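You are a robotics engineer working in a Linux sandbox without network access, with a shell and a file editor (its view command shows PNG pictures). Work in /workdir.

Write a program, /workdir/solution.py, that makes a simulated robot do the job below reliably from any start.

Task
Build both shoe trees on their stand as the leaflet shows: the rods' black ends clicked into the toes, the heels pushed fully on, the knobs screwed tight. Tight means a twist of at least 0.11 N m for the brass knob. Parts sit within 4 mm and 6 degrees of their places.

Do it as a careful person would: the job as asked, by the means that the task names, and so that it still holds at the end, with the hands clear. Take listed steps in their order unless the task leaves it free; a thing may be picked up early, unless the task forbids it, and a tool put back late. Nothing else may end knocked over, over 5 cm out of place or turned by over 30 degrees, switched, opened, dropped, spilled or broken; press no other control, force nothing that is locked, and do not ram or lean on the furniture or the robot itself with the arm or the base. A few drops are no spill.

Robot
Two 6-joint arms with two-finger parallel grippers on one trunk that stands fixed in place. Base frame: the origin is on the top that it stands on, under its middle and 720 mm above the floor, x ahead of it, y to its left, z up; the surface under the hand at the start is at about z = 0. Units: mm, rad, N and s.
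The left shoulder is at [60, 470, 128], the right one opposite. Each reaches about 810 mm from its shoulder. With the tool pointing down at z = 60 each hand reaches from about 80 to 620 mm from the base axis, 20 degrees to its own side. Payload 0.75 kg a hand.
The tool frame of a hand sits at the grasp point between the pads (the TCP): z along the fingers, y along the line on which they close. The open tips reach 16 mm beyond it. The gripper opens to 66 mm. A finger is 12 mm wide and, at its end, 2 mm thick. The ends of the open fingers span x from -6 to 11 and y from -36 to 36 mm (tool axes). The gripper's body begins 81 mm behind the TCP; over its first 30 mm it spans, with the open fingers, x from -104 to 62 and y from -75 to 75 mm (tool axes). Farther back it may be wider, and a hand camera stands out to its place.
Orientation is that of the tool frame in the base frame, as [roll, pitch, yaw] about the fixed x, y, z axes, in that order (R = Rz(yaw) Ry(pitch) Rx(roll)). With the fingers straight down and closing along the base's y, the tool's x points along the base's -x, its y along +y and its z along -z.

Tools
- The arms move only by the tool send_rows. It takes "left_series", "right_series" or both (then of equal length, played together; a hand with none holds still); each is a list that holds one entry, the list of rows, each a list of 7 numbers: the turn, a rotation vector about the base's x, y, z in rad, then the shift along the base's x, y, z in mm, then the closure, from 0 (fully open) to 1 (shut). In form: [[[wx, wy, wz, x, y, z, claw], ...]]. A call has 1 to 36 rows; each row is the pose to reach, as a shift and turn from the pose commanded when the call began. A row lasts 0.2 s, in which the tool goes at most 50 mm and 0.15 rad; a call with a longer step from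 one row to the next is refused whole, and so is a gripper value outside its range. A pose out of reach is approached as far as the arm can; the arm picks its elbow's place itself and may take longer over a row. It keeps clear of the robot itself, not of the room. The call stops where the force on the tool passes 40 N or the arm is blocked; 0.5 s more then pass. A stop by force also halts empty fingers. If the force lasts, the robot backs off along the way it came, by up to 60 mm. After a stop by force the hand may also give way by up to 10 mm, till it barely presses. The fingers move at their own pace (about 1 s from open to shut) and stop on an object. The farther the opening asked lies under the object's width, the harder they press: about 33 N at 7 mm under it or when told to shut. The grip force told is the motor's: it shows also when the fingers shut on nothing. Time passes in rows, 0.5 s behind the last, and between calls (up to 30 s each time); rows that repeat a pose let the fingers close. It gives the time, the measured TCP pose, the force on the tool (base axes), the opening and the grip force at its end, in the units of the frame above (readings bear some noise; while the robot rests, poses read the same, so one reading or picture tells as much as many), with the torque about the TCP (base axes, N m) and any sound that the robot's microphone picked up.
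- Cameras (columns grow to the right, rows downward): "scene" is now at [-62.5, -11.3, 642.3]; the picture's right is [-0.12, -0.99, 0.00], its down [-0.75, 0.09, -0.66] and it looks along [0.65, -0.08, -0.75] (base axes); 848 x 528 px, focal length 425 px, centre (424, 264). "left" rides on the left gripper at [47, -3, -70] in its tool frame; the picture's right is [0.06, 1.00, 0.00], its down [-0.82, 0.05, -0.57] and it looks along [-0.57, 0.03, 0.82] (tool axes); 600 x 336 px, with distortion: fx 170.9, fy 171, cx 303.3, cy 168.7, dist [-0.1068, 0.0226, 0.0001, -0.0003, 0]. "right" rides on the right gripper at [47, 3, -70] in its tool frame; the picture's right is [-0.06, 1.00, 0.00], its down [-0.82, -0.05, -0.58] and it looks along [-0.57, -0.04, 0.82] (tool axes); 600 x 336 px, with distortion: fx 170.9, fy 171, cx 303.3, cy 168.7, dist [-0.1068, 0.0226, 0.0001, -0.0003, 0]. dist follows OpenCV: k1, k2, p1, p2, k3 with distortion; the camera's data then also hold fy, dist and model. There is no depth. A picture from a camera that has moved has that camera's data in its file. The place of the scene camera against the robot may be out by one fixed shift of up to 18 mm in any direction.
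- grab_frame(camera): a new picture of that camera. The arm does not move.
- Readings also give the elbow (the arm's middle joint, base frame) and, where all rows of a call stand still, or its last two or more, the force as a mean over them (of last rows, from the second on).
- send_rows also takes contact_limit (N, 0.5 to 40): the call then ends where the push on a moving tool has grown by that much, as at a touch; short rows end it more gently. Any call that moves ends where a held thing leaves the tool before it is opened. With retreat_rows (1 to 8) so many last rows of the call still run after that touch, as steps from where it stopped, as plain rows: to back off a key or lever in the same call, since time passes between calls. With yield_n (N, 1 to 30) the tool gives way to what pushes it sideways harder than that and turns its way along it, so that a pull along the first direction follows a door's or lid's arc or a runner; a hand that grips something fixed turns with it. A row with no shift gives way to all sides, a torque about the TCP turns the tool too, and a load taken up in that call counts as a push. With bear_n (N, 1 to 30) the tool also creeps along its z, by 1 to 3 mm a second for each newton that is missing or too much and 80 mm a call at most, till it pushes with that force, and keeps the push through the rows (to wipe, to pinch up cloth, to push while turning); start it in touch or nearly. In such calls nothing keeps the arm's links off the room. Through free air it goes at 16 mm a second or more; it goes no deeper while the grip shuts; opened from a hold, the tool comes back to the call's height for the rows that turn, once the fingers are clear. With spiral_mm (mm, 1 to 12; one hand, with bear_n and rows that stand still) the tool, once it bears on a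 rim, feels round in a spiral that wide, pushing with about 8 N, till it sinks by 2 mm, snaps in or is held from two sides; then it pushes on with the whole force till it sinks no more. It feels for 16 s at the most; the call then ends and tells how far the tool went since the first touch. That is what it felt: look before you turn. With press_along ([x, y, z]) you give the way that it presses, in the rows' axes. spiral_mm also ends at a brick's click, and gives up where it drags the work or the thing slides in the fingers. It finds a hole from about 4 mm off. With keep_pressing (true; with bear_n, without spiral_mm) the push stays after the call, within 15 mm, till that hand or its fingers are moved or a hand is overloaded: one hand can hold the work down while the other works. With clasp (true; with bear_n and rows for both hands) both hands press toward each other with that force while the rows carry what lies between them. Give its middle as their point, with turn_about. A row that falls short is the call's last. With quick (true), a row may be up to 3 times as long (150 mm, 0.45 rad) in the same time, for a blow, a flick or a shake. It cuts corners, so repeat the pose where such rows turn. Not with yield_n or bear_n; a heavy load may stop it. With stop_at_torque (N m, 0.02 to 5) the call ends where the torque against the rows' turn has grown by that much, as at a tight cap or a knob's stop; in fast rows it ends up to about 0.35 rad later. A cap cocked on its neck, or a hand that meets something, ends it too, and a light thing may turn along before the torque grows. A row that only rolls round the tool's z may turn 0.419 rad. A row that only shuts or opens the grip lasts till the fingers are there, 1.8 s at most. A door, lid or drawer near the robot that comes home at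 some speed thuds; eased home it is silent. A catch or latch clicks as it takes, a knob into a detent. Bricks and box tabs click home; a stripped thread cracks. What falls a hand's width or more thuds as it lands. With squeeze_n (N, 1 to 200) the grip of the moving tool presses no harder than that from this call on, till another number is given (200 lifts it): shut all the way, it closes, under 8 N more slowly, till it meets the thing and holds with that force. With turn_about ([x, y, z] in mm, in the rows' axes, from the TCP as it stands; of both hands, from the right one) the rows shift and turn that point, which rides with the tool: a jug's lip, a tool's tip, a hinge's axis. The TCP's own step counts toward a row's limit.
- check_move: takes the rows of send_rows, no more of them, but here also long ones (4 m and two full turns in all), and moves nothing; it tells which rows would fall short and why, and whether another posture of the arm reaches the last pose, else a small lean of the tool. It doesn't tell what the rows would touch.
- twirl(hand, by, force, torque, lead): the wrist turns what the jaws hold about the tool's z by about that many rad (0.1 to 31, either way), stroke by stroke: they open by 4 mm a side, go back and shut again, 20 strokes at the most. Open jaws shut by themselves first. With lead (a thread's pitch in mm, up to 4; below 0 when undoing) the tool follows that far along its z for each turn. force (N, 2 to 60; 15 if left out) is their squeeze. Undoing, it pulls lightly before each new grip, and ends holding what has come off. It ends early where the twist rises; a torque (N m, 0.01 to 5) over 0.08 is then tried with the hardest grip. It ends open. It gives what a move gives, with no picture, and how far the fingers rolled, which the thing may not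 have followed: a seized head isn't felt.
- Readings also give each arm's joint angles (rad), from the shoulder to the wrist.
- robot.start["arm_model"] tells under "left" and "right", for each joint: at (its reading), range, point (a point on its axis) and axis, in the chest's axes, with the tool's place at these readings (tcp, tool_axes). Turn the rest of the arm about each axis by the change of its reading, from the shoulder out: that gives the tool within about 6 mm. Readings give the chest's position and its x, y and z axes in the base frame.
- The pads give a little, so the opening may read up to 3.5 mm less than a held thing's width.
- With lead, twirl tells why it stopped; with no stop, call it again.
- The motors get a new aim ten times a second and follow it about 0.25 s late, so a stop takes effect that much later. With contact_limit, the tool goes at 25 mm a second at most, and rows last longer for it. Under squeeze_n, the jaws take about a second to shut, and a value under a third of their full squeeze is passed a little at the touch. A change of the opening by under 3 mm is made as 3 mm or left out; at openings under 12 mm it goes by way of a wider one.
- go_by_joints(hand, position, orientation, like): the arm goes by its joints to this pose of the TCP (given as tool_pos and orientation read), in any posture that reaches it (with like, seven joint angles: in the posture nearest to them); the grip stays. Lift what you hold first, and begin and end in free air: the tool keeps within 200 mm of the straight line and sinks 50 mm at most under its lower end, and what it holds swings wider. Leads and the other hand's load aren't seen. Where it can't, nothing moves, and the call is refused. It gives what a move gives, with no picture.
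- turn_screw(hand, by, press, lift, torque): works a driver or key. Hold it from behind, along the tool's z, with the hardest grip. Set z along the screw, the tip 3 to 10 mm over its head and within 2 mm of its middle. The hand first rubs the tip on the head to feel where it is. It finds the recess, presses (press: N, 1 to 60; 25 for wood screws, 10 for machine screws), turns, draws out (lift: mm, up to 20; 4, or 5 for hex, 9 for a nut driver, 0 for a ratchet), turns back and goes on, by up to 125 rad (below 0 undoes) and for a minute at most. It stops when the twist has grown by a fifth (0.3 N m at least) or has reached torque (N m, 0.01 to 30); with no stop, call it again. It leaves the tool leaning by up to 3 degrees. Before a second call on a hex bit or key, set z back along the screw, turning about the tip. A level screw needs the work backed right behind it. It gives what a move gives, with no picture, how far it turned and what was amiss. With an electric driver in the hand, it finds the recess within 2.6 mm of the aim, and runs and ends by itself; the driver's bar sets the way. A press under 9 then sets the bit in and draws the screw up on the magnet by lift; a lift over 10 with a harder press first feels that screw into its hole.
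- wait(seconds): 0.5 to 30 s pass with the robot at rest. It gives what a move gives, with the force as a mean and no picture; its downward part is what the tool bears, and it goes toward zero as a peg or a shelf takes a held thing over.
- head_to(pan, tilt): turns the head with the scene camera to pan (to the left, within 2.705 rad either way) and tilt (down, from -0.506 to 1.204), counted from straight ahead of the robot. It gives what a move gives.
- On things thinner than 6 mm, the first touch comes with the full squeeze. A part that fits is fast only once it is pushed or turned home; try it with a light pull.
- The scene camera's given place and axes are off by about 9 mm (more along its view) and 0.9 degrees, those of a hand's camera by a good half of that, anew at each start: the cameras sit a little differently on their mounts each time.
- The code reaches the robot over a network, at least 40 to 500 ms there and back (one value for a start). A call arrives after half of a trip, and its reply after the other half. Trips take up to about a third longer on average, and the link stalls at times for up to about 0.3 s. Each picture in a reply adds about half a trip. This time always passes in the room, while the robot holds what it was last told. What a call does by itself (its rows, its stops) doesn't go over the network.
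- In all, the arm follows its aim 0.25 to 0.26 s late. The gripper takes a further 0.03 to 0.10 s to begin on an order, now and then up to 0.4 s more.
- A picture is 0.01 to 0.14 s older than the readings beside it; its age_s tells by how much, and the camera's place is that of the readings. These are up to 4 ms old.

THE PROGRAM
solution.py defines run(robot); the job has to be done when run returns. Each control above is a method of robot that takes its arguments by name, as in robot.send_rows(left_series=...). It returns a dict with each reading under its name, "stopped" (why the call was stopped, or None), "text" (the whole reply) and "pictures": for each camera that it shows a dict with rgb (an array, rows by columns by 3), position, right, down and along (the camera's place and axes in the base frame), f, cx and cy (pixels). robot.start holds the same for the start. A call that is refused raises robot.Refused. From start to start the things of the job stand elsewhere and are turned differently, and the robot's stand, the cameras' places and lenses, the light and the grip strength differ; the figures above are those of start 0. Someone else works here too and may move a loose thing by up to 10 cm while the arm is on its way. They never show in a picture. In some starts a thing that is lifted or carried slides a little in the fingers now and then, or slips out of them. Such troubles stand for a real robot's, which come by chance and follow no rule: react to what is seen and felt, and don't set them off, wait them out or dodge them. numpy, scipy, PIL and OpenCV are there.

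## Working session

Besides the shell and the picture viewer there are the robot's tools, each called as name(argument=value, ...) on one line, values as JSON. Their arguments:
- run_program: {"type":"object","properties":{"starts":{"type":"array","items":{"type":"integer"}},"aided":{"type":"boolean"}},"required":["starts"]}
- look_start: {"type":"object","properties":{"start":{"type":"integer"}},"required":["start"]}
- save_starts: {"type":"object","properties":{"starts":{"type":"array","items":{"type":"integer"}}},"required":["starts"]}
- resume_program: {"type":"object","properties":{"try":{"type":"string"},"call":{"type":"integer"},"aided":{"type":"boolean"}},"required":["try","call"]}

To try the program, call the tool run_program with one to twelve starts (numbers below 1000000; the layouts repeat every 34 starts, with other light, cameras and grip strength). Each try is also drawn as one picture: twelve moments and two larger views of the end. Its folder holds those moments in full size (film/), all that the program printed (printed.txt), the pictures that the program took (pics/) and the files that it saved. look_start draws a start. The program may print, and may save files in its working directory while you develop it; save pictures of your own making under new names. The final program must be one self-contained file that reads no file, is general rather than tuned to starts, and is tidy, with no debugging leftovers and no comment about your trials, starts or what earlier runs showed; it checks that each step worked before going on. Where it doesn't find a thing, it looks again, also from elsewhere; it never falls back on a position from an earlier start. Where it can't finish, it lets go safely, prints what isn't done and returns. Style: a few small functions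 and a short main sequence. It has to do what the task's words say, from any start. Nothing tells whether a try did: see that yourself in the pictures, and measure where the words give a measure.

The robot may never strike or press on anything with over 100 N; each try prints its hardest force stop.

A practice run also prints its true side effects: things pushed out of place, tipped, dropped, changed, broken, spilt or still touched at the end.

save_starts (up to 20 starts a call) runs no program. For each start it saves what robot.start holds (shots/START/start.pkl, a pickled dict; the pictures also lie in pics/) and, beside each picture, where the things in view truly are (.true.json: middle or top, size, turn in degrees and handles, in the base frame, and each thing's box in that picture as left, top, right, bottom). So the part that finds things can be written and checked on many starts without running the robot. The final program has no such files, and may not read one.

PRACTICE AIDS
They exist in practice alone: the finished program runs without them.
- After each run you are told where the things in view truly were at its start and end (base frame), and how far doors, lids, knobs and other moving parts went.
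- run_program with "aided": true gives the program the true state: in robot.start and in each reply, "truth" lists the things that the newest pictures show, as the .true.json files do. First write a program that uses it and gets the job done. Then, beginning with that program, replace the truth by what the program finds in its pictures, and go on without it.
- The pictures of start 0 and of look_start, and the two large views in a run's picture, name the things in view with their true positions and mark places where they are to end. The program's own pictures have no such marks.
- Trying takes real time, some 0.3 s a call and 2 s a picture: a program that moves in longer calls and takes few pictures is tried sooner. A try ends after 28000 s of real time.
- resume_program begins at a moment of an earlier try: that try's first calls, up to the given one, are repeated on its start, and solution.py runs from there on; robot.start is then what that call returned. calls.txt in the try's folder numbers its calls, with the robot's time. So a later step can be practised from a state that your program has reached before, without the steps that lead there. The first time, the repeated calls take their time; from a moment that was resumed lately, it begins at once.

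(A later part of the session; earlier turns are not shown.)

```bash
cd /workdir; cat src/e_arm.py; cat dev/hooks.py; cat build.sh; ls dev
```

```text
COMPLIANCE = np.array([5.7, 4.3, 4.3, 14, 9, 20]) * 1e-6  # rad per N mm


class Arm:
    """Moves one hand in the stand's frame.

    `aim` holds the commanded joint angles. The joints trail it by their friction
    and their load, so each aim leads by as much.
    """

    def __init__(self, robot, name, stand):
        self.robot, self.name, self.closure, self.snapped = robot, name, 0.0, False
        self.hold = self.other = self.pressing = None
        self.chain = Chain(robot.start['arm_model'][name], robot.start['chest position'])
        self.read(robot.wait(seconds=1))
        self.calibration = Calibration(self.chain, inv(self.told) @ grab(robot, name).pose, stand)
        self.fix_aim()

    def read(self, reply):
        turned = Rotation.from_euler('xyz', reply[self.name + '_orientation']).as_matrix()
        self.told = pose(reply[self.name + '_tool_pos'], turned)
        self.joints = self.chain.inverse(self.told, np.array(reply[self.name + '_joint angles'])[JOINTS])
        self.gap = reply[self.name + '_finger_gap']
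        self.snapped |= 'snap' in reply['text']
        return reply

    @property
    def pose(self):
        return self.calibration.tool(self.joints)

    @property
    def base(self):
        return self.calibration.base(self.calibration.x)

    def outward(self, point):
        """The level vector from the shoulder to a point."""
        return (point - apply(self.base, self.chain.shoulder))[:2]

    def bearing(self, point):
        return np.degrees(np.arctan2(*self.outward(point)[::-1]))

    @property
    def holds(self):
        return self.hold is not None and self.gap > self.hold.part.width / 2

    def lag(self, joints, directions):
        reach = norm((self.chain.forward(joints)[:3, 3] - self.chain.shoulder)[:2])
        friction = np.array([3, 2.5 + 0.034 * reach, 7, 3, 4.5, 2.5])
        return (directions * friction + [0, 2.5 - 0.045 * reach, 0, 0, 0, 0]) / 1000 + self.sag

    def fix_aim(self):
        """Commands the present pose outright, in free air, so that the aim is known exactly."""
        self.sag, self.doubt = np.zeros(6), np.full(6, 20.0)
        aim = self.joints + self.lag(self.joints, 0)
        T = self.chain.forward(aim)
        orientation, like = Rotation.from_matrix(T[:3, :3]).as_euler('xyz').tolist(), np.insert(aim, 2, 0).tolist()
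        self.read(self.robot.go_by_joints(hand=self.name, position=T[:3, 3].tolist(), orientation=orientation,
                                          like=like))
        self.aim = aim

    def reset_aim(self):
        """A stop leaves the hand commanded to about where it is."""
        self.aim, self.doubt = self.joints, np.full(6, 20.0)

    def learn_sag(self, directions):
        """Learns from a free move how the joints trail. What is too much for sag is put down to the aim."""
        self.doubt += 0.7
        gain = np.abs(directions) * self.doubt / (self.doubt + 1)
        sag = self.sag + gain * (self.aim - self.joints - self.lag(self.joints, directions))
        self.sag, self.doubt = np.clip(sag, -0.03, 0.03), self.doubt * (1 - gain)
        self.aim = self.aim + self.sag - sag

    def series(self, aims):
        steps = [step_between(self.chain.forward(self.aim), self.chain.forward(aim)) for aim in aims]
        return {self.name + '_series': [[[*np.roll(step, 3).tolist(), self.closure] for step in steps]]}

    def send(self, aims, rows=36, **options):
        self.pressing = None
        for first in range(0, len(aims), rows):
            part = aims[first:first + rows]
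            reply = self.read(self.robot.send_rows(**self.series(part), **options))
            self.aim = part[-1]
            if reply['stopped']:
                self.other.read(reply)
                self.reset_aim()
                self.other.reset_aim()
                if self.other.pressing is not None:
                    self.other.press(self.other.pressing)
                break
        return reply

    def from_wall(self, joints):
        """How far the elbow's back, the wrist and the hand are from the wall."""
        T = self.calibration.tool(joints)
        elbow = apply(self.base, self.chain.elbow(joints))[:2] - 57 * unit(self.outward(T[:3, 3]))
        wrist = apply(T, (0, 0, -200))
        return min(elbow[1] - 25, wrist[1] - 45, apply(T, hand_points(66))[:, 1].min()) - WALL

    def reaches(self, goal):
        """Tells whether the arm takes a pose at ease and clear of the wall."""
        joints = self.calibration.joints(goal)
        exact = norm(step_between(self.calibration.tool(joints), goal)) < 0.1
        return exact and self.chain.comfortable(joints) and self.from_wall(joints) > 30

    def allows(self, goals):
        """Tells whether the arm can go through these poses without meeting the wall or the robot."""
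        stops = [self.joints, *map(self.calibration.joints, goals)]
        path = [joints for a, b in zip(stops, stops[1:]) for joints in np.linspace(a, b, 5)[1:]]
        return min(map(self.from_wall, path)) > 15 and 'short' not in self.robot.check_move(**self.series(path))['text']

    def plan(self, goal, pace):
        """The aims for an eased straight move, and the way that each joint turns at its end."""
        start, end = self.joints, self.calibration.joints(goal)
        origin, way = self.pose[:3, 3], goal[:3, 3] - self.pose[:3, 3]
        swing = np.abs(end - start)
        turning = max(swing[0], swing[1], swing[3:].sum(), norm(step_between(self.pose, goal)[3:]))
        count = int(np.ceil(1.5 * max(norm(way) / pace, turning / 0.1))) + 2
        aims, joints, lead = [], start, self.aim - start
        for share in np.linspace(0, 1, count + 1)[1:]:
            share = share * share * (3 - 2 * share)
            between = start + share * (end - start)
            T = pose(origin + share * way, self.calibration.tool(between)[:3, :3])
            before, joints = joints, self.calibration.joints(T, between)
            directions = np.sign(joints - before)
            lead = lead + np.clip(self.lag(joints, directions) - lead, -0.02, 0.02)
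            aims.append(joints + lead)
        return aims, directions

    def move(self, goal, pace=28):
        """Goes straight to a pose in free air."""
        aims, directions = self.plan(goal, pace)
        stopped = self.send(aims)['stopped']
        if stopped or norm(step_between(self.pose, goal) * [1, 1, 1, 200, 200, 200]) > 30:
            self.reset_aim()
            raise Failed(f'the {self.name} hand was stopped on its way')
        self.learn_sag(directions)

    def settle(self, goal, within=0.6):
        """Trims the last millimetres, if it can without the shoulder, whose friction is the greatest."""
        scale = np.array([1, 1, 1, 50, 50, 50])
        for _ in range(8):
            error = step_between(self.pose, goal) * scale
            if norm(error[:3]) < within and norm(error[3:]) < 2 * within:
                return True
            to_base = np.kron(np.eye(2), self.base[:3, :3].T)
            J = self.chain.forward(self.joints, True)[1] * scale[:, None]
            change = np.linalg.solve(J, to_base @ error)
            if abs(change[1]) < 0.008:
                change = np.linalg.lstsq(J * [1, 0, 1, 1, 1, 1], to_base @ error, rcond=None)[0]
            directions = np.sign(change) * (np.abs(change) * norm(J, axis=0) > 0.25)
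            aim = self.joints + change * np.abs(directions) + self.lag(self.joints, directions)
            self.send([(self.aim + aim) / 2, aim])
            self.learn_sag(directions)
        return False

    def glide(self, goals, pace=6):
        """Goes through poses at which the hand may touch something."""
        return all(not self.send(self.plan(goal, pace)[0])['stopped'] for goal in goals)

    def push(self, force, firm=True):
        """Pushes from where the hand is; if firm, with a force on top of the friction."""
        J = np.kron(np.eye(2), self.base[:3, :3]) @ self.chain.forward(self.joints, True)[1]
        directions = firm * np.sign(np.linalg.solve(J, np.r_[force, 0, 0, 0]))
        aim = self.joints + self.lag(self.joints, directions) + COMPLIANCE * (force @ J[:3])
        return self.send([*np.linspace(self.aim, aim, 5)[1:], aim])

    def press(self, force):
        """Pushes, and takes the push up again whenever a stop of the other hand ends it."""
        self.push(force)
        self.pressing = force

    def relax(self):
        self.push(np.zeros(3))

    def roll(self, angle, pace=8, **options):
        """Turns the last joint alone, clockwise as seen from behind the hand."""
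        aims = np.linspace(self.aim, self.aim + np.radians(angle) * np.eye(6)[5], abs(angle) // pace + 2)
        return self.send(list(aims[1:]), 176 // pace, **options)

    def twist_felt(self):
        """The torque against a clockwise roll."""
        return -self.told[:3, 2] @ self.read(self.robot.wait(seconds=0.5))[self.name + '_torque']

    def set_gap(self, gap, squeeze=200):
        self.closure = float(np.clip(1 - gap / 66, 0, 1))
        return self.send([self.aim] * 2, squeeze_n=squeeze)

    def open(self):
        if self.closure:
            self.set_gap(66)

    def hide_fingers(self, picture):
        for side in (-1, 1):
            rim = polyline(finger_rim(side, self.gap), DARK, 3)[0]
            picture.hide(picture.pixels(apply(inv(self.calibration.mount(self.calibration.x)), rim)))

    def look(self, masked=True):
        self.read(self.robot.wait(seconds=0.5))
        picture = grab(self.robot, self.name)
        picture.joints, picture.tool, picture.pose = self.joints, self.pose, self.calibration.camera(self.joints)
        if masked:
            self.hide_fingers(picture)
        return picture

    def viewing(self, target, distance, hand, above=0.1):
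        """The pose, turned like `hand`, that shows a point a little above the picture's middle."""
        mount = self.calibration.mount(self.calibration.x)
        return shift(*target) @ hand @ shift(*-apply(mount, unit(np.array([0, -above, 1])) * distance))

    def over(self, T, height, radius=0):
        """The pose raised to a height, and moved in or out till it is in reach and that far from the shoulder."""
        T, way = shift(z=max(0, height - T[2, 3])) @ T, self.outward(T[:3, 3])
        for step in np.arange(max(0, radius - norm(way)), 200, 10) * np.sign(350 - norm(way)):
            if self.reaches(shift(*step * unit(way)) @ T):
                return shift(*step * unit(way)) @ T
        return T

    def route(self, goal, height=125):
        """Poses that lead up, over and down to a goal, with any wide turn made away from the shoulder."""
        here = self.pose
        radius = 250 if norm(step_between(here, goal)[3:]) > 0.3 else 0
        stops = [here]
        for T in (self.over(here, height), self.over(here, height, radius),
                  self.over(goal, height, radius), self.over(goal, height)):
            if min(np.abs(T - other).max() for other in (stops[-1], goal)) > 12:
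                stops.append(T)
        return stops[1:] + [goal]

    def travel(self, goal, height=125):
        for stop in self.route(goal, height):
            self.move(stop)


def grab(robot, camera):
    return Picture(robot.grab_frame(camera=camera)['pictures'][camera])


def calibrate(arm, side):
    """Shows the stand to a hand's camera from many sides and fits the arm's errors to it."""
    calibration, pictures = arm.calibration, []
    for yaw, pitch, roll, distance in ((45, 0, 0, 320), (0, -15, 0, 280), (-40, 0, 12, 230), (15, 15, -15, 220),
                                       (60, -20, 0, 200), (90, 0, 15, 200), (90, 22, 0, 230), (135, 5, -12, 220),
                                       (170, -15, 0, 220), (90, -10, -15, 180)):
        views = [arm.viewing((0, side * y, STAND_TOP), distance, hand(-side * yaw, pitch, side * roll), 0.3)
                 for y in range(70, 200, 25)]
        view = next(filter(arm.reaches, views), None)
        if view is not None:
            arm.travel(view)
            picture = arm.look(masked=False)
            if len(pictures) < 3:
                calibration.fit_fingers(picture, arm.gap)
            arm.hide_fingers(picture)
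            picture.free[cv2.dilate(picture.maps[..., CEDAR], np.ones((5, 5))) > 0.7] = 0
            calibration.fit_stand(picture)
            pictures.append(picture)
    calibration.cov *= 9
    shares = [calibration.fit_stand(picture).share for picture in pictures]
    return len(shares) >= 5 and np.median(shares) > 0.6


# ======== development hooks ========
import pickle as _pk, traceback as _tb, os as _os, time as _tm
np.set_printoptions(precision=1, suppress=True, linewidth=200)
_OUT = open('log.txt', 'w'); _ST = dict(depth=0, calls=0, t=0., pics=[], robot=None)
def _f(v):
    if isinstance(v, np.ndarray) and v.shape == (4, 4):
        R = v[:3, :3]
        return '<%.1f %.1f %.1f | h%.1f z(%.1f %.1f %s)>' % (*v[:3, 3], heading(v), *np.degrees(np.arcsin(np.clip(R[:2, 2], -1, 1))), '+' if R[2, 2] > 0 else '-')
    if isinstance(v, Fit): return 'Fit(%.2f n%d %s %s)' % (v.share, v.count, _f(getattr(v, 'pose', '')), v.x * [1, 1, 1, 57.3, 57.3, 57.3] if len(v.x) == 6 else '')
    if isinstance(v, type): return v.__name__
    if isinstance(v, Arm): return v.name
    if isinstance(v, Picture): return 'pic%s' % getattr(v, 'n', '')
    if isinstance(v, (list, tuple)): return '[' + ' '.join(_f(x) for x in v[:8]) + ']'
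    if isinstance(v, np.ndarray): return str(v) if v.size <= 8 else 'arr'
    if isinstance(v, (float, np.floating)): return '%.2f' % v
    if isinstance(v, (int, str, bool, np.bool_, np.integer)) or v is None: return str(v)
    return ''
def note(*a): print('%d %.0fs' % (_ST['calls'], _ST['t']), ' ' * _ST['depth'] + ' '.join(_f(x) for x in a), file=_OUT, flush=True)
def _loud(e): note('   !', str(e))
_finit = Failed.__init__
Failed.__init__ = lambda s, *a: (Exception.__init__(s, *a), _loud(s))[0]
def _trace(owner, name, enter=False, extra=None):
    d = owner if isinstance(owner, dict) else None
    if (name not in d) if d is not None else not hasattr(owner, name): return
    fn = d[name] if d is not None else getattr(owner, name)
    def w(*a, **k):
        if enter: note('>', name, *a)
        _ST['depth'] += 1
        try: r = fn(*a, **k)
        finally: _ST['depth'] -= 1
        if not _ST.get('mute'): note(name, *(() if enter else a), '->', r, *(extra(a, k, r) if extra else ()))
        return r
    if d is not None: d[name] = w
    else: setattr(owner, name, w)
class _Proxy:
    def __init__(s, r): s._r = r; s.start = r.start; s.Refused = r.Refused
    def __getattr__(s, n):
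        fn = getattr(s._r, n)
        def w(**k):
            r = fn(**k)
            if n == 'check_move':
                _ST['calls'] += 1
                if 'short' in r['text']: note('  # check', r['text'][:110])
                return r
            _ST['calls'] += 1; _ST['t'] = r.get('time', _ST['t']); _ST['last'] = r
            opts = {a: b for a, b in k.items() if 'series' not in a}
            tail = [l for l in r['text'].split('\n') if l.strip() and not l.startswith(('time', 'left', 'right', 'chest', 'head', 'stops so far', 'hardest press'))]
            if n != 'grab_frame' and (r.get('stopped') or tail and tail != _ST.get('plain') or set(opts) - {'squeeze_n', 'seconds'}):
                note('  #', n, str(opts), 'STOP' if r.get('stopped') else '', ' / '.join(tail)[:400], str([a for a, b in r.items() if not a.startswith(('time', 'left', 'right', 'chest', 'head', 'text', 'stop', 'pictures', 'truth'))])[:200])
            if 'truth' in r: _ST['truth'] = r['truth']
            return r
        return w
_grab = grab
def grab(robot, camera):
    r = robot.grab_frame(camera=camera); d = r['pictures'][camera]; p = Picture(d); p.n = len(_ST['pics']); p.traces = []; p.cam = camera
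    _flush(); _ST['pics'].append(p); p.data = d; p.truth = r.get('truth'); return p
def _flush():
    for p in _ST['pics']:
        if p is not None:
            _pk.dump(dict(data=p.data, cam=p.cam, pose=p.pose, tool=getattr(p, 'tool', None), joints=getattr(p, 'joints', None), free=np.packbits(p.free), traces=p.traces[-4:], t=_ST['t'], truth=p.truth), open('p%03d.pkl' % p.n, 'wb'))
    _ST['pics'][:] = [None] * len(_ST['pics'])
_init = Fit.__init__
def _fit(s, picture, *a, **k):
    _init(s, picture, *a, **k)
    if hasattr(s, 'trace') and hasattr(picture, 'traces') and not _ST.get('mute'): picture.traces.append(s.trace)
Fit.__init__ = _fit
def _muted(name):
    if name not in globals(): return
    fn = globals()[name]
    def w(*a, **k):
        m = _ST.get('mute'); _ST['mute'] = True
        try: r = fn(*a, **k)
        finally: _ST['mute'] = m
        if name == 'recognise' and r is not None: fit_part(a[0], a[1], r, spread((.3, .3)))
        return r
    globals()[name] = w
def _where(a, k, r):
    arm = a[0]; e = step_between(a[1], arm.pose) * [1, 1, 1, 57.3, 57.3, 57.3]
    return 'err', e, 'F', np.array(_ST['last'].get(arm.name + '_force', [0.]), float), 'gap', arm.gap
_G = globals()
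for _n in ('recognise', 'fit_stand'): _muted(_n)
_muted('recognise_knob')
for _n in ('fit_part', 'sightings', 'recognise', 'recognise_knob', 'find_stand', 'rod_guesses'): _trace(_G, _n)
_trace(Bench, 'anchor')
for _n in ('calibrate', 'seat_toe', 'fit_rod', 'insert_rod', 'mount_heel', 'start_knob', 'tighten_knob', 'fetch_knob', 'true_up'): _trace(_G, _n, True)
for _n in ('move', 'settle'): _trace(Arm, _n, extra=_where)
_trace(Arm, 'set_gap', extra=lambda a, k, r: ('gap', a[0].gap, 'N', r[a[0].name + '_grip_force']))
if 0: _trace(Arm, 'press', extra=lambda a, k, r: (a[0].pose, 'F', np.array(_ST['last'].get(a[0].name + '_force', [0.]), float), 'gap', a[0].gap))
for _n in ('fit_stand', 'fit_fingers'): _trace(Calibration, _n)
for _n in ('find', 'take', 'examine', 'clear', 'press'): _trace(Bench, _n, True)
for _n in ('choose',): _trace(Bench, _n)
_send = Arm.send; _SENDS = []
def _s(self, aims, *a, **k):
    a0, q0 = self.aim, self.joints; r = _send(self, aims, *a, **k)
    _SENDS.append(dict(arm=self.name, call=_ST['calls'], a0=a0, q0=q0, aim=aims[-1], q=self.joints, doubt=self.doubt.copy(), sag=self.sag.copy(), F=r[self.name + '_force'], M=r[self.name + '_torque'], k=k, n=len(aims), gap=self.gap, J=self.chain.forward(self.joints, True)[1], lag0=self.lag(self.joints, 0), text=r['text']))
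    return r
Arm.send = _s
def _plain(o):
    if isinstance(o, (Bench, Arm, Chain, Calibration)): return {'__': type(o).__name__, **{k: _plain(v) for k, v in vars(o).items() if k not in ('robot', 'arms', 'hold', 'other')}}
    return o
def checkpoint(bench, name, **extra):
    d = _plain(bench); d['placed'] = {(k[0].__name__, *k[1:]): T for k, T in bench.placed.items()}; d['loose'] = []; d['extra'] = extra; d['time'] = _ST['t']
    _pk.dump(d, open('cp_%s.pkl' % name, 'wb')); note('CHECKPOINT', name, 'call', _ST['calls'])
def restore(robot, path):
    def build(d):
        o = object.__new__(_G[d['__']])
        for k, v in d.items(): setattr(o, k, build(v) if isinstance(v, dict) and '__' in v else v)
        return o
    b = build(_pk.load(open(path, 'rb'))); b.placed = {(_G[k[0]], *k[1:]): T for k, T in b.placed.items()}
    b.sighted, b.misses, b.hemmed_in, b.failed_grips = [], 0, [], []; b.left.snapped = b.right.snapped = False; vars(b).setdefault('knack', np.array([.7, 0, -.5]))
    b.robot = b.left.robot = b.right.robot = robot; b.arms = b.left, b.right; b.left.hold = b.right.hold = None; b.left.other, b.right.other = b.right, b.left
    return b
def truth(kind, T, picture=None):
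    things = _ST.get('truth')
    if not things: return
    things = things['things'] if isinstance(things, dict) else things
    stand = [t for t in things if t['name'] == 'shoe tree stand']
    if stand: _ST['stand'] = stand[0]
    stand = _ST.get('stand'); S = inv(shift(*stand['centre'][:2]) @ turn(z=(stand['yaw'] + 45) % 90 - 45))
    mine = apply(T, dict(rod=(0, -38, 0), heel=(0, 0, 26), knob=(0, 0, 11), toe=(0, 57.5, 26))[kind])
    near = sorted(((norm(apply(S, t['centre']) - mine), k) for k, t in enumerate(things) if kind in t['name']))
    if near:
        t = things[near[0][1]]; note('TRUTH', kind, 'true', apply(S, t['centre']), 'mine-true', mine - apply(S, t['centre']), 'yaw', t.get('yaw'), 'tilt', t.get('tilt'), 'stand', str(stand['centre']), stand['yaw'], T)
_run = run
def run(robot):
    try: (_G.get('dev_run') or _run)(_Proxy(robot))
    except Exception: note(_tb.format_exc()); print(_tb.format_exc()[-400:])
    _pk.dump(_SENDS, open('sends.pkl', 'wb')); _flush(); note('END cpu', _tm.process_time())

def resume(robot, pattern):
    import glob
    def off(path):
        d = _pk.load(open(path, 'rb'))
        return sum(norm(d[n]['told'][:3, 3] - robot.start[n + '_tool_pos']) for n in ('left', 'right')) + abs(d.get('time', 0) - robot.start['time'])
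    path = min(sorted(glob.glob('/workdir/runs/' + pattern), reverse=True), key=off)
    note('RESUMED', path, off(path)); return restore(robot, path), path
#!/bin/bash
# build.sh [final | extra.py]
cd /workdir
if [ "$1" = final ]; then cat src/*.py | grep -v '# dev$' > solution.py; else cat src/*.py dev/hooks.py $1 > solution.py; fi
python -m py_compile solution.py && wc -l solution.py
an1.py
an2.py
base0.py
base1.py
core.py
fallen.py
final_030.py
g1.py
g2.py
g3.py
g4.py
g5.py
g6.py
go.py
heels.py
hooks.py
k1.pkl
k1.py
k2.py
k3.py
k4.py
k5.py
kin.py
kv.py
lay.py
lg.sh
one.py
poses.pkl
pv.py
shape.py
sheet.py
sol_020.py
sol_024.py
sol_026.py
sol_028.py
src_013
src_020
src_028
t1.py
t10.py
t11.py
t12.py
t13.py
t14.py
t15.py
t2.py
t20.py
t21.py
t22.py
t23.py
t24.py
t25.py
t26.py
t27.py
t28.py
t29.py
t3.py
t30.py
t31.py
t32.py
t33.py
t34.py
t35.py
t36.py
t37.py
t38.py
t39.py
t4.py
t5.py
t6.py
t7.py
t8.py
t9.py
vis0.py
x1.py
x2.py
x3.py
x4.py
x5.py
x6.py
z1.py
```

```bash
cd /workdir; cat src/b_models.py; cat src/f_find.py
```

```text
# ---------------------------------------------------------------- shapes

# Edges are (points, directions, cues). A cue tells what is seen to the left of the direction.
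BRIGHT, DARK, WOOD, PLAIN, CEDAR, BRASS, STEEL, YELLOW, PINE = range(9)

BOARD_TOP, STAND_TOP, RECESS_FLOOR = 9, 32.6, 26.6
BOARD = np.array([(x, y, BOARD_TOP) for x, y in ((-145, -420), (145, -420), (145, 420), (-145, 420))])
RECESS = [(31.2, 14.6), (32.9, 38), (34.4, 64), (31.5, 92.6), (23, 115), (15.7, 123.5)]
FENCE = [(-90, 132, 0), (90, 147, 48)]
CRADLES = [[(x - 11, y - 4, 0), (x + 11, y + 4, 24)] for x in (-75, -25, 25, 75) for y in (-280, -226)]
HAND = [(-16, -57, -81), (16, 57, 16)], [(-104, -75, -260), (85, 75, -55)]
WALL, LEAFLETS = -630, 158
TREES = (50, -50)
BORES = (15, -15)
TOE_BORE_HEIGHT, HEEL_BORE_HEIGHT, HEEL_HEIGHT, STUD_TOP = 20.3, 14, 44, 52
TOE_BACK, TOE_TO_HEEL = 16, 96.5


def line(a, b, cue, spacing=6):
    a, b = np.array(a, float), np.array(b, float)
    count = max(2, round(norm(b - a) / spacing))
    points = a + (b - a) * (np.arange(count)[:, None] + 0.5) / count
    return points, np.tile(unit(b - a), (count, 1)), np.full(count, cue)


def polyline(corners, cue, spacing=6):
    return joined(*(line(a, b, cue, spacing) for a, b in zip(corners, corners[1:])))


def joined(*edges):
    return tuple(np.concatenate(parts) for parts in zip(*edges))


def ring(middle, radius, axis, count=24):
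    """Points round a frame axis, anticlockwise as seen from its positive end."""
    angles = np.arange(count) * 2 * np.pi / count
    flat = np.c_[np.zeros(count), np.cos(angles), np.sin(angles)]
    return np.array(middle, float) + radius * np.roll(flat, axis, 1)


def turned(axis, *profile):
    """A body of revolution about a frame axis, from (place, radius) pairs."""
    return np.vstack([ring(place * np.eye(3)[axis], radius, axis) for place, radius in profile])


def domed(*sections):
    """A body with a flat underside along y, from (place, half width, height) sections."""
    arch = [(0.97, 0), *((np.cos(a) ** 0.74, 0.3 + 0.7 * np.sin(a) ** 0.94) for a in np.linspace(0, 1.57, 14))]
    return np.array([(side * u * w, y, v * h) for y, w, h in sections for u, v in arch for side in (-1, 1)])


def outline(body, eye, cue, spacing=3, without=None):
    """The silhouette of a convex body, less what overlaps another one."""
    along = unit(body.mean(0) - eye)
    right = unit(np.cross(along, np.eye(3)[np.abs(along).argmin()]))

    def flat(points):
        seen = (points - eye) @ np.array([right, np.cross(along, right), along]).T
        return np.float32(norm(body.mean(0) - eye) * seen[:, :2] / np.maximum(seen[:, 2:], 1))

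    hull = cv2.convexHull(flat(body), clockwise=True, returnPoints=False)[:, 0]
    corners = body[np.r_[hull, hull[0]]]
    walked = np.r_[0, np.cumsum(norm(np.diff(flat(corners), axis=0), axis=1))]
    stops = np.arange(spacing / 2, walked[-1], spacing)
    k = np.searchsorted(walked, stops) - 1
    a, b = corners[k], corners[k + 1]
    points = a + (b - a) * ((stops - walked[k]) / np.diff(walked)[k])[:, None]
    keep = np.ones(len(k), bool)
    if without is not None:
        other = cv2.convexHull(flat(without))
        keep = np.array([cv2.pointPolygonTest(other, point, True) < -0.5 for point in flat(points).tolist()])
    return points[keep], unit(b - a)[keep], np.full(keep.sum(), cue)


def bore(middle, radius, facing, eye, axis=1):
    """The dark mouth of a bore in a face that looks along a frame axis (facing 1) or against it (-1)."""
    points = ring(middle, radius, axis, 16)[::facing]
    edge = points, unit(np.roll(points, -1, 0) - np.roll(points, 1, 0)), np.full(len(points), DARK)
    return edge if facing * unit(eye - middle)[axis] > 0.25 else tuple(part[:0] for part in edge)


def stand_edges(eye):
    z = STAND_TOP
    edges = [line((100.3, -138, z), (100.3, 125, z), PINE if eye[0] < 100 else BRIGHT),
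             line((-100.3, 125, z), (-100.3, -138, z), PINE if eye[0] > -100 else BRIGHT),
             line((-88, -150.3, z), (88, -150.3, z), PINE if eye[1] > -150 else BRIGHT, 4)]
    for a, b in zip(BOARD, np.roll(BOARD, -1, 0)):
        if np.cross(b - a, eye - a)[2] > 0:
            edges.append(line(a, b, DARK, 10))
    edges.append(line((-85, 132.5, 48), (85, 132.5, 48), BRIGHT) if eye[1] < 120 else
                 line((85, 147, 48), (-85, 147, 48), BRIGHT))
    for x in TREES:
        rim = [(x - w, y, z) for w, y in RECESS[::-1]] + [(x + w, y, z) for w, y in RECESS]
        edges.append(polyline(rim, DARK))
    return joined(*edges)


def ground(points):
    """The height of the stand, the board or the table under points."""
    x, y = np.abs(np.asarray(points).T[:2])
    return np.select([(x < 100) & (y < 150), (x < 145) & (y < 420)], [STAND_TOP, BOARD_TOP], 0)


def outside(points, body):
    """How far points lie outside the box round a body."""
    return np.maximum(np.min(body, 0) - points, points - np.max(body, 0)).max(-1)


def beyond(points, body):
    """How far points lie outside a convex body."""
    ways = unit(np.array([way for way in product((-1, 0, 1), repeat=3) if any(way)])).T
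    return (points @ ways - (body @ ways).max(0)).max(-1)


def hand_points(gap):
    """Points on the fingers, the camera and the front of the hand, in the tool's frame."""
    sections = (16, -1.3, 8, 2), (5, -5, 10, 8), (-5, -9, 12, 13), (-25, -16, 16, 24)
    fingers = [(x, gap / 2 + y, z) for z, *xs, thickness in sections for x in xs for y in (0, thickness)]
    body = [(x, y, z) for x in (-104, -62, -20, 20, 62) for y in (20, 75) for z in (-81, -111)]
    half = np.array([*fingers, (64, 25, -58), (80, 25, -77), *body])
    return np.vstack([half, half * (1, -1, 1)])


def finger_rim(side, gap):
    """A finger's outline as its camera sees it, in the tool's frame: outer side, tip, inner side."""
    rim = [(15.6, 260, -25), (15.6, 23.5, -25), (12.1, 13, -5), (8.5, 2, 16), (7.5, 0, 16), (-1.3, 0, 16),
           (-20.9, 5.3, -40), (-33, 8.6, -75), (-33, 260, -75)]
    return (np.array(rim) + (0, gap / 2 + 0.15, 0)) * (1, side, 1)


def finger_edges(gap):
    rims = [finger_rim(side, gap)[2:7][::side] for side in (-1, 1)]
    return joined(*(polyline(rim, DARK, 2.5) for rim in rims))


class Toe:
    """Its frame: the middle of the back face's lower edge, y to the tip."""
    name, cue = 'toe', CEDAR
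    middle, rests, width, opening = np.array([0, 48, 19]), [np.eye(4)], 63, 66
    grips = [shift(0, 24, 14) @ hand(-90 * side, pitch * side) @ shift(-3, 0, -16)
             for side in (1, -1) for pitch in (20, 35, 5, -15)]
    body = domed((0.6, 28.9, 54.7), (24, 31.3, 49.8), (49, 32.9, 41.8), (75, 30.3, 32),
                 (97.5, 23, 25.8), (109.5, 12.5, 19.9), (115, 4.5, 16.5))

    @classmethod
    def edges(cls, eye):
        return joined(outline(cls.body, eye, CEDAR), *(bore((x, 0, TOE_BORE_HEIGHT), 3.8, -1, eye) for x in BORES))


class SeatedToe(Toe):
    """The recess hides its foot."""

    @classmethod
    def edges(cls, eye):
        edges = Toe.edges(eye)
        return [values[edges[0][:, 2] > 8] for values in edges]


class Rod:
    """Its frame: the shoulder between the steel and the black end, y to the black end."""
    name, cue = 'rod', STEEL
    middle, rests, width, opening = np.array([0, -44, 0]), [np.eye(4)], 10, 28
    grips = [shift(y=y) @ turn(y=roll) @ hand(90, 15) @ shift(-3, 0, depth - 16)
             for roll in (0, 13, -13, 25, -25) for depth in (8, 3.3) for y in (-50, -40, -60)]
    steel = turned(1, (-96, 3.7), (-95, 4.6), (0, 4.6))
    tip = turned(1, (0, 3.5), (19.5, 3.5), (20, 3))
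    body = np.vstack([steel, tip])

    @classmethod
    def edges(cls, eye):
        steel = outline(cls.steel, eye, STEEL, 0.7, cls.tip)
        keep = (steel[0][:, 1] < -94.9) | (np.arange(len(steel[0])) % 6 == 0)
        return joined([part[keep] for part in steel], outline(cls.tip, eye, DARK, 1.5, cls.steel))

    @classmethod
    def steel_edges(cls, eye):
        return outline(cls.steel, eye, STEEL, 2)

    @classmethod
    def tip_edges(cls, eye):
        return outline(cls.tip, eye, PLAIN, 0.8, cls.steel)


class RoddedToe(Toe):
    """A seated toe with its two rods."""

    @classmethod
    def edges(cls, eye):
        rods = [outline(Rod.steel + (x, 1.5, TOE_BORE_HEIGHT), eye, STEEL, 2) for x in BORES]
        edges = joined(outline(cls.body, eye, CEDAR), *rods)
        return [values[edges[0][:, 2] > 8] for values in edges]


class Heel:
    """Its frame: the middle of its underside, y to the face with the bores."""
    name, cue = 'heel', CEDAR
    middle, width, opening = np.array([0, 2, 22]), 52, 66
    rests = [np.eye(4), *(turn(x=90) @ turn(z=roll) for roll in range(0, 360, 30))]
    grips = [shift(0, 8 * (yaw % 180 > 0), 22) @ hand(yaw, pitch) @ shift(-3, 0, -16)
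             for pitch in sorted(range(-100, 110, 10), key=abs) for yaw in (90, -90, 0, 180)]
    plan = [(26, 26), *((26 * np.cos(a), -26 * np.sin(a)) for a in np.linspace(0, np.pi, 25)), (-26, 26)]
    body = np.array([(x, y, z) for x, y in plan for z in (0, HEEL_HEIGHT)])
    stud = turned(2, (HEEL_HEIGHT + 1, 2.4), (HEEL_HEIGHT + 7.5, 2.4))

    @classmethod
    def edges(cls, eye):
        stud = outline(cls.stud, eye, YELLOW, 2, None if eye[2] > HEEL_HEIGHT else cls.body)
        bores = (bore((x, 26, HEEL_BORE_HEIGHT), 5.6, 1, eye) for x in BORES)
        return joined(outline(cls.body, eye, CEDAR, 3, None), stud, *bores)


class Knob:
    """Its frame: the mouth of its thread, z to the top of its head."""
    name, cue = 'knob', BRASS
    middle, width, opening = np.array([0, 0, 13]), 23, 46
    rests = [np.eye(4), turn(x=180), *(turn(z=yaw) @ turn(x=90) for yaw in range(0, 360, 24))]
    grips = [shift(z=14.5) @ hand(yaw, pitch) @ shift(-3, 0, -12.5)
             for pitch in sorted(range(-170, 190, 10), key=abs) for yaw in range(0, 360, 30)]
    grips += [shift(z=11) @ turn(y=90) @ hand(yaw, pitch) @ shift(-3, 0, -12.5)
              for pitch in range(0, 360, 15) for yaw in (90, -90)]
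    screwing_grips = [shift(z=4) @ hand(yaw) @ shift(z=-16) for yaw in range(0, 360, 30)]
    head = turned(2, (9, 10.5), (10.5, 11.4), (19.3, 11.4), (22, 9.5))
    neck = turned(2, (0, 6.6), (9, 6.6))
    body = np.vstack([head, neck])

    @classmethod
    def edges(cls, eye):
        return joined(outline(cls.head, eye, YELLOW, 1.5, cls.neck), outline(cls.neck, eye, YELLOW, 1, cls.head),
                      bore(np.zeros(3), 2.6, -1, eye, 2))


# ---------------------------------------------------------------- finding things

def fit_pose(picture, edges, T, cov, middle=(0, 0, 0), frame=np.eye(4)):
    """Refines a pose given in `frame`; `cov` is about the point `middle`, in that frame's axes."""
    pivot = shift(*apply(T, middle))
    before, after = inv(picture.pose) @ frame @ pivot, inv(pivot) @ T
    fit = Fit(picture, edges, lambda x: before @ twist(x) @ after, np.zeros(6), cov)
    fit.pose = pivot @ twist(fit.x) @ after
    return fit


def fit_part(picture, part, T, cov, frame=np.eye(4)):
    return fit_pose(picture, part.edges, T, cov, part.middle, frame)


def fit_stand(picture):
    """The stand's pose in the base frame, as the scene camera has it."""
    xs, ys = np.arange(100, 600, 2.0), np.arange(-500, 500, 2.0)
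    pine = picture.maps[..., WOOD] - picture.maps[..., CEDAR] - picture.maps[..., BRASS]
    mask = cv2.morphologyEx(np.uint8(picture.from_above(pine, xs, ys, 25) > 0.4), cv2.MORPH_OPEN, np.ones((9, 9)))
    contours = cv2.findContours(mask, cv2.RETR_EXTERNAL, cv2.CHAIN_APPROX_NONE)[0]
    if not contours:
        return None
    (v, u), _, angle = cv2.minAreaRect(max(contours, key=cv2.contourArea))
    guess = shift(xs[0] + 2 * u, ys[0] + 2 * v) @ turn(z=-((angle + 45) % 90 - 45))
    fits = [fit_pose(picture, stand_edges, shift(z=z) @ guess, spread((9, 1.5))) for z in (0, -15, 15)]
    fit = max(fits, key=lambda fit: fit.count)
    return fit.pose if fit.share > 0.5 else None


def find_stand(robot):
    for pan, tilt in (None, None), (0, 0.9), (0.3, 1), (-0.3, 1):
        if pan is not None:
            robot.head_to(pan=pan, tilt=tilt)
        T = fit_stand(grab(robot, 'scene'))
        if T is not None:
            return shift(*T[:2, 3]) @ turn(z=heading(T))
    raise Failed('the stand was not found')


def resting(part, rotation, spot):
    """The pose of a part that lies on the ground, turned so, with its middle over a spot."""
    T = pose(rotation=rotation[:3, :3]) @ shift(*-part.middle)
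    return shift(spot[0], spot[1], ground(spot) - apply(T, part.body)[:, 2].min()) @ T


def spot_of(part, T):
    return apply(T, part.middle)


def nearest_first(part, poses, point):
    return sorted(poses, key=lambda T: norm(spot_of(part, T) - point))


def on_table(point):
    return -290 < point[0] < 175 and abs(point[1]) < 600


def patches(picture, part):
    """Rough poses for the patches that have the part's colour and about its size."""
    mask = np.uint8(cv2.GaussianBlur(picture.maps[..., part.cue], (0, 0), 1) > 0.3) & picture.free
    _, labels, stats, middles = cv2.connectedComponentsWithStats(mask)
    spots = []
    for k in np.flatnonzero(stats[:, cv2.CC_STAT_AREA] > 20)[1:]:
        spot = picture.on_level(middles[k], 25)
        spot = picture.on_level(middles[k], ground(spot) + part.middle[2])
        shape = cv2.convexHull(np.float32(picture.project(apply(resting(part, np.eye(4), spot), part.body))))
        size = stats[k, cv2.CC_STAT_AREA] / max(cv2.contourArea(shape), 1)
        if on_table(spot) and 0.3 < size < 1.5:
            spots.append(spot)
        elif on_table(spot) and 1.5 <= size < 3.5:
            pixels = np.float32(np.argwhere(labels == k)[:, ::-1])
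            halves = cv2.kmeans(pixels, 2, None, (cv2.TERM_CRITERIA_MAX_ITER, 10, 0), 2, cv2.KMEANS_PP_CENTERS)[2]
            spots += list(picture.on_level(halves, spot[2]))
    return [shift(*spot - part.middle) for spot in spots]


def rod_likeness(picture, poses):
    """How much the picture shows a bar with a black end at each of these poses."""
    places = [(8, 5), (8, 14), (8, 28), (11, -110), *((11, y) for y in range(-6, -95, -11))]
    pattern = np.array([[(side * x, y, 0, 1) for side in (-1, 0, 1)] for x, y in places])
    pixels = picture.project(np.einsum('nij,psj->npsi', poses[:, :3], pattern))
    left, middle, right = np.moveaxis(picture.sample(picture.maps, pixels)[..., [BRIGHT, WOOD]], 2, 0)
    steel = np.median(middle[:, 4:], axis=1, keepdims=True)
    way = unit(steel - np.median(np.concatenate([left[:, 4:], right[:, 4:]], 1), axis=1, keepdims=True))
    stands_out = np.minimum(((middle - left) * way).sum(2), ((middle - right) * way).sum(2))
    bar = np.sort((stands_out * picture.sees(pixels).all(2))[:, 4:], axis=1)[:, 1:7].mean(1)
    ends = ((steel - middle[:, 3:4]) * way).sum(2)[:, 0]
    around = np.c_[(left + right)[:, :2, 0].mean(1) / 2, middle[:, 2, 0], steel[:, 0, 0] - 0.7]
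    black = around.min(1) - middle[:, :2, 0].max(1)
    return np.minimum(bar, 2 * ends).clip(0) * black.clip(0) * (1 - steel[:, 0, 1]) * (1 - middle[:, 0, 1])


def bars(picture):
    """Rough poses for the rods: dark spots from which a bar leads away."""
    xs, ys = np.arange(-290, 175, 2.0), np.arange(-480, 70, 2.0)
    light = picture.from_above(picture.maps[..., BRIGHT], xs, ys, 23)
    dark = cv2.GaussianBlur(light, (0, 0), 4) - cv2.GaussianBlur(light, (0, 0), 1.5)
    peaks = (dark > 0.05) & (dark == cv2.dilate(dark, np.ones((5, 5)))) & (cv2.erode(light, np.ones((7, 7))) > 0)
    turns = np.array([turn(z=yaw) @ shift(y=y) for yaw in range(0, 360, 3) for y in (-6, -11)])
    found = []
    for row, column in np.argwhere(peaks):
        poses = shift(xs[row], ys[column], 23) @ turns
        scores = rod_likeness(picture, poses)
        found.append((scores.max(), poses[scores.argmax()]))
    rods = []
    for score, T in sorted(found, key=lambda item: -item[0]):
        apart = [np.abs(apply(inv(other), spot_of(Rod, T)) - Rod.middle)[:2] > (15, 90) for other in rods]
        if score > 0.05 and on_table(spot_of(Rod, T)) and all(map(any, apart)):
            rods.append(T)
    return rods


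def sightings(picture, part):
    return bars(picture) if part is Rod else patches(picture, part)


def overlap(picture, part, T):
    """How well the part's silhouette at a pose agrees with the patch of its colour (0 to 1)."""
    pixels = picture.project(apply(T, part.body))
    drawn = cv2.fillConvexPoly(np.zeros_like(picture.free), cv2.convexHull(np.int32(np.rint(pixels))), 1)
    around = cv2.dilate(drawn, np.ones((15, 15))) & picture.free
    coloured = np.uint8(picture.maps[..., part.cue] > 0.3) & around
    return (drawn & coloured).sum() / max(((drawn | coloured) & around).sum(), 1)


def guesses(picture, part, rough, rest):
    """The poses worth fitting for a part that was sighted roughly and lies in one of its ways."""
    spot = spot_of(part, rough)
    if part is Rod:
        flanks = apply(rough, [[(x, y, 0) for y in range(-90, 0, 2)] for x in (-8, 8)])
        wood = picture.sample(picture.maps, picture.project(flanks))[..., WOOD]
        on_rests = ground(spot) == BOARD_TOP and (wood > 0.5).sum(1).min() >= 3
        return [shift(*picture.on_level(picture.project(spot), ground(spot) + (14 if on_rests else 5)) - spot) @ rough]
    turns = [resting(part, turn(z=yaw) @ rest, spot) for yaw in range(0, 360, 20)]
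    return sorted(turns, key=lambda T: -overlap(picture, part, T))[:5]


def fits_from(picture, part, guess):
    """Fits a part as leaning and as lying flat. Flat is the likelier, and fallen over the least likely."""
    loose = fit_part(picture, part, guess, spread(((4, 4, 3), (5, 5, 8)))).pose
    flat = shift(*spot_of(part, loose)[:2] - spot_of(part, guess)[:2]) @ guess
    flat = about(spot_of(part, flat), turn(z=np.degrees(step_between(guess, loose)[5]))) @ flat
    leaning, lying = fit_part(picture, part, loose, spread((2, 3))), fit_part(picture, part, flat, FLAT)
    doubt = 0.2 * (lean(guess) > 45)
    leaning.share, lying.share = leaning.share - doubt, lying.share + 0.15 - doubt
    return leaning, lying


def recognise(picture, part, rough):
    """Fits a part that was sighted roughly, the right way up or else fallen over. Gives its pose, or None."""
    fits = []
    for rests in part.rests[:1], part.rests[1:]:
        fits += [fit for rest in rests for guess in guesses(picture, part, rough, rest)
                 for fit in fits_from(picture, part, guess)]
        best = max(fits, key=lambda fit: fit.share * (fit.count > 25))
        if best.share > 0.85:
            break
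    note('best', best)  # dev
    return best.pose if best.share > 0.65 and best.count > 25 else None


def neighbours(picture, spot):
    """The heels and knobs in a picture with their rough poses, or exact ones for the heels close to a spot."""
    found = [(Knob, T) for T in sightings(picture, Knob)]
    for T in sightings(picture, Heel):
        exact = recognise(picture, Heel, T) if norm(spot_of(Heel, T) - spot) < 100 else None
        found.append((Heel, T if exact is None else exact))
    return found


def meeting(pictures, spots):
    """The point nearest to the lines of sight through a spot of each picture."""
    eyes = [picture.pose[:3, 3] for picture in pictures]
    across = [np.eye(3) - np.outer(ray, ray) for ray in unit(np.subtract(spots, eyes))]
    return np.linalg.solve(sum(across), sum(plane @ eye for plane, eye in zip(across, eyes)))


def recognise_knob(pictures, spots):
    """Tells from two low views how a knob lies. Gives its pose, or None."""
    spot = meeting(pictures, spots)
    guesses = [shift(*spot) @ rest @ shift(*-Knob.middle) for rest in Knob.rests]
    pairs = [[fit_part(picture, Knob, T, spread((2, (0.2, 0.2, 6)))) for picture in pictures] for T in guesses]
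    fits = max(pairs, key=lambda fits: sum(fit.share for fit in fits))
    note('knob shares', str(np.round([[fit.share for fit in fits] for fits in pairs], 2).T.tolist()))  # dev
    if min(fit.share for fit in fits) < 0.55:
        return None
    between = stepped(fits[0].pose, step_between(fits[0].pose, fits[1].pose) / 2)
    return resting(Knob, between, meeting(pictures, [spot_of(Knob, fit.pose) for fit in fits]))
```

```bash
cd /workdir; cat dev/heels.py dev/fallen.py dev/one.py; cat src/a_geom.py; ls runs | tail -40
```

```text
def dev_run(robot):
    bench = Bench(robot)
    bench.clear(); calibrate(bench.right, -1); bench.clear(); bench.locate(bench.right); checkpoint(bench, 'cal')
    def step(bench, x):
        behind = shift(x, -118, STAND_TOP)
        arm, T = bench.find([bench.right], Heel, spot_of(Heel, behind))
        bench.take(arm, Heel, T, bench.choose(arm, Heel, T, Heel.grips, [behind])[0]).put_down(behind, 72)
        bench.placed[Heel, x] = behind
    for x in TREES:
        persist(bench, step, x); bench.clear()
    print('ok')
def dev_run(robot):
    bench = Bench(robot)
    bench.clear(); calibrate(bench.right, -1); bench.clear(); bench.locate(bench.right)
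    for x in (62, -62): bench.placed[Toe, x] = shift(x, 200, 9)
    rng = np.random.default_rng(int(abs(robot.start['right_tool_pos'][0]) * 1000 + abs(robot.start['pictures']['scene']['position'][0]) * 1000))
    def topple(bench, x, k):
        behind = shift(x, -118, STAND_TOP)
        arm, T = bench.find([bench.right], Heel, spot_of(Heel, behind))
        hold = bench.take(arm, Heel, T, bench.choose(arm, Heel, T, Heel.grips, [behind])[0])
        spot = (rng.uniform(-60, 60), rng.uniform(-160, -150), 72) if k % 2 == 0 else (rng.uniform(-112, -102), rng.uniform(-140, -60), 72)
        hold.carry(shift(*spot) @ turn(z=rng.uniform(-25, 25)), 72)
        arm.set_gap(66); arm.hold = None; robot.wait(seconds=1); arm.travel(shift(z=60) @ arm.pose)
        bench.clear()
    for k in range(4):
        persist(bench, topple, -50, k)
        note('======== RECOVER', k)
        persist(bench, fetch_heel, -50); bench.clear()
        note('======== DONE', k)
    print('ok')
def dev_run(robot):
    bench = Bench(robot); k = int(abs(robot.start['right_tool_pos'][0] * 10)); x = TREES[k % 2]
    todo = [s for s in steps() if len(s) == 2 or s[2] == x]
    while todo:
        persist(bench, *todo[0][1:]); todo.pop(0); checkpoint(bench, 'one%d' % len(todo))
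    print('tree', x, 'built at', _ST['t'])
    bench.clear(); bench.locate(bench.left)
    place = shift(x, TOE_BACK, RECESS_FLOOR); aside = (5, -6, 12, -9)[k // 2 % 4]
    hold = bench.take(bench.left, Toe, place, Toe.grips[0])
    hold.arm.glide([hold.tool(shift(dx, 0, z) @ place @ turn(z=-dx * .4)) for dx, z in ((0, 12), (aside, 12), (aside, 6))]); hold.release(); bench.clear()
    note('PERTURBED', aside)
    persist(bench, true_up, x); bench.clear(); print('trued at', _ST['t'])
    def second(bench):
        bench.locate(bench.right); fetch_knob(bench)
    persist(bench, second); bench.clear()
"""Builds two shoe trees on their stand: toes, rods, heels, knobs.

Poses are 4 x 4 matrices in the stand's frame (mm): the origin lies on the table
under the stand's middle, y points to the toes' tips and z up. Each arm is
calibrated to that frame by fitting the stand's edges in its camera's pictures.
"""
from contextlib import suppress
from itertools import product

import cv2
import numpy as np
from numpy.linalg import inv, norm
from scipy.spatial.transform import Rotation

cv2.setNumThreads(1)


class Failed(Exception):
    """A step could not be done."""


MISHAPS = Failed, np.linalg.LinAlgError, cv2.error


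# ---------------------------------------------------------------- poses

def pose(position=(0, 0, 0), rotation=np.eye(3)):
    T = np.eye(4)
    T[:3, :3], T[:3, 3] = rotation, position
    return T


def shift(x=0, y=0, z=0):
    return pose((x, y, z))


def twist(step):
    """The pose for a shift and a rotation vector."""
    return pose(step[:3], cv2.Rodrigues(np.array(step[3:6], float))[0])


def turn(x=0, y=0, z=0):
    """The pose for a rotation vector in degrees."""
    return twist(np.radians([0, 0, 0, x, y, z]))


def about(point, T):
    """The motion T, done about a point."""
    return shift(*point) @ T @ inv(shift(*point))


def step_between(A, B):
    """The shift and the rotation vector from A to B, in the outer frame's axes."""
    return np.r_[B[:3, 3] - A[:3, 3], Rotation.from_matrix(B[:3, :3] @ A[:3, :3].T).as_rotvec()]


def stepped(T, step):
    return pose(T[:3, 3] + step[:3], twist(step)[:3, :3] @ T[:3, :3])


def apply(T, points):
    return np.asarray(points, float) @ T[:3, :3].T + T[:3, 3]


def unit(vectors):
    return vectors / (norm(vectors, axis=-1, keepdims=True) + 1e-12)


def heading(T):
    """How far the pose's y axis is turned from the frame's y, in degrees."""
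    return np.degrees(np.arctan2(-T[0, 1], T[1, 1]))


def lean(T):
    """The angle of the pose's z axis to the vertical, in degrees."""
    return np.degrees(np.arccos(np.clip(T[2, 2], -1, 1)))


def spread(*parts):
    """A covariance from (mm, degrees) pairs, each for three shifts and three turns."""
    sigmas = [np.broadcast_to(s, 3) * k for part in parts for s, k in zip(part, (1, np.pi / 180))]
    return np.diag(np.concatenate(sigmas) ** 2)


def hand(yaw=0, pitch=0, roll=0):
    """Fingers down, the camera looking along x turned by yaw; pitch lifts the fingers toward that side."""
    return turn(z=yaw) @ turn(x=roll) @ turn(y=180 - pitch)


FLAT = spread(((2, 2, 0.25), (0.2, 0.2, 3)))
027_start2040
027_start2042
027_start2051
027_start2058
027_start2060
027_start2062
027_start2063
027_start2070
027_start2071
027_start2073
028_start3060
028_start3062
028_start3068
028_start3071
028_start3076
028_start3080
028_start3083
028_start3084
028_start3088
028_start3092
028_start3093
028_start3118
029_start2041
029_start2043
029_start2045
029_start2047
029_start2052
029_start2056
030_start4081
030_start4083
030_start4084
030_start4085
030_start4086
030_start4087
030_start4089
030_start4090
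030_start4092
030_start4098
030_start4099
030_start4107
```

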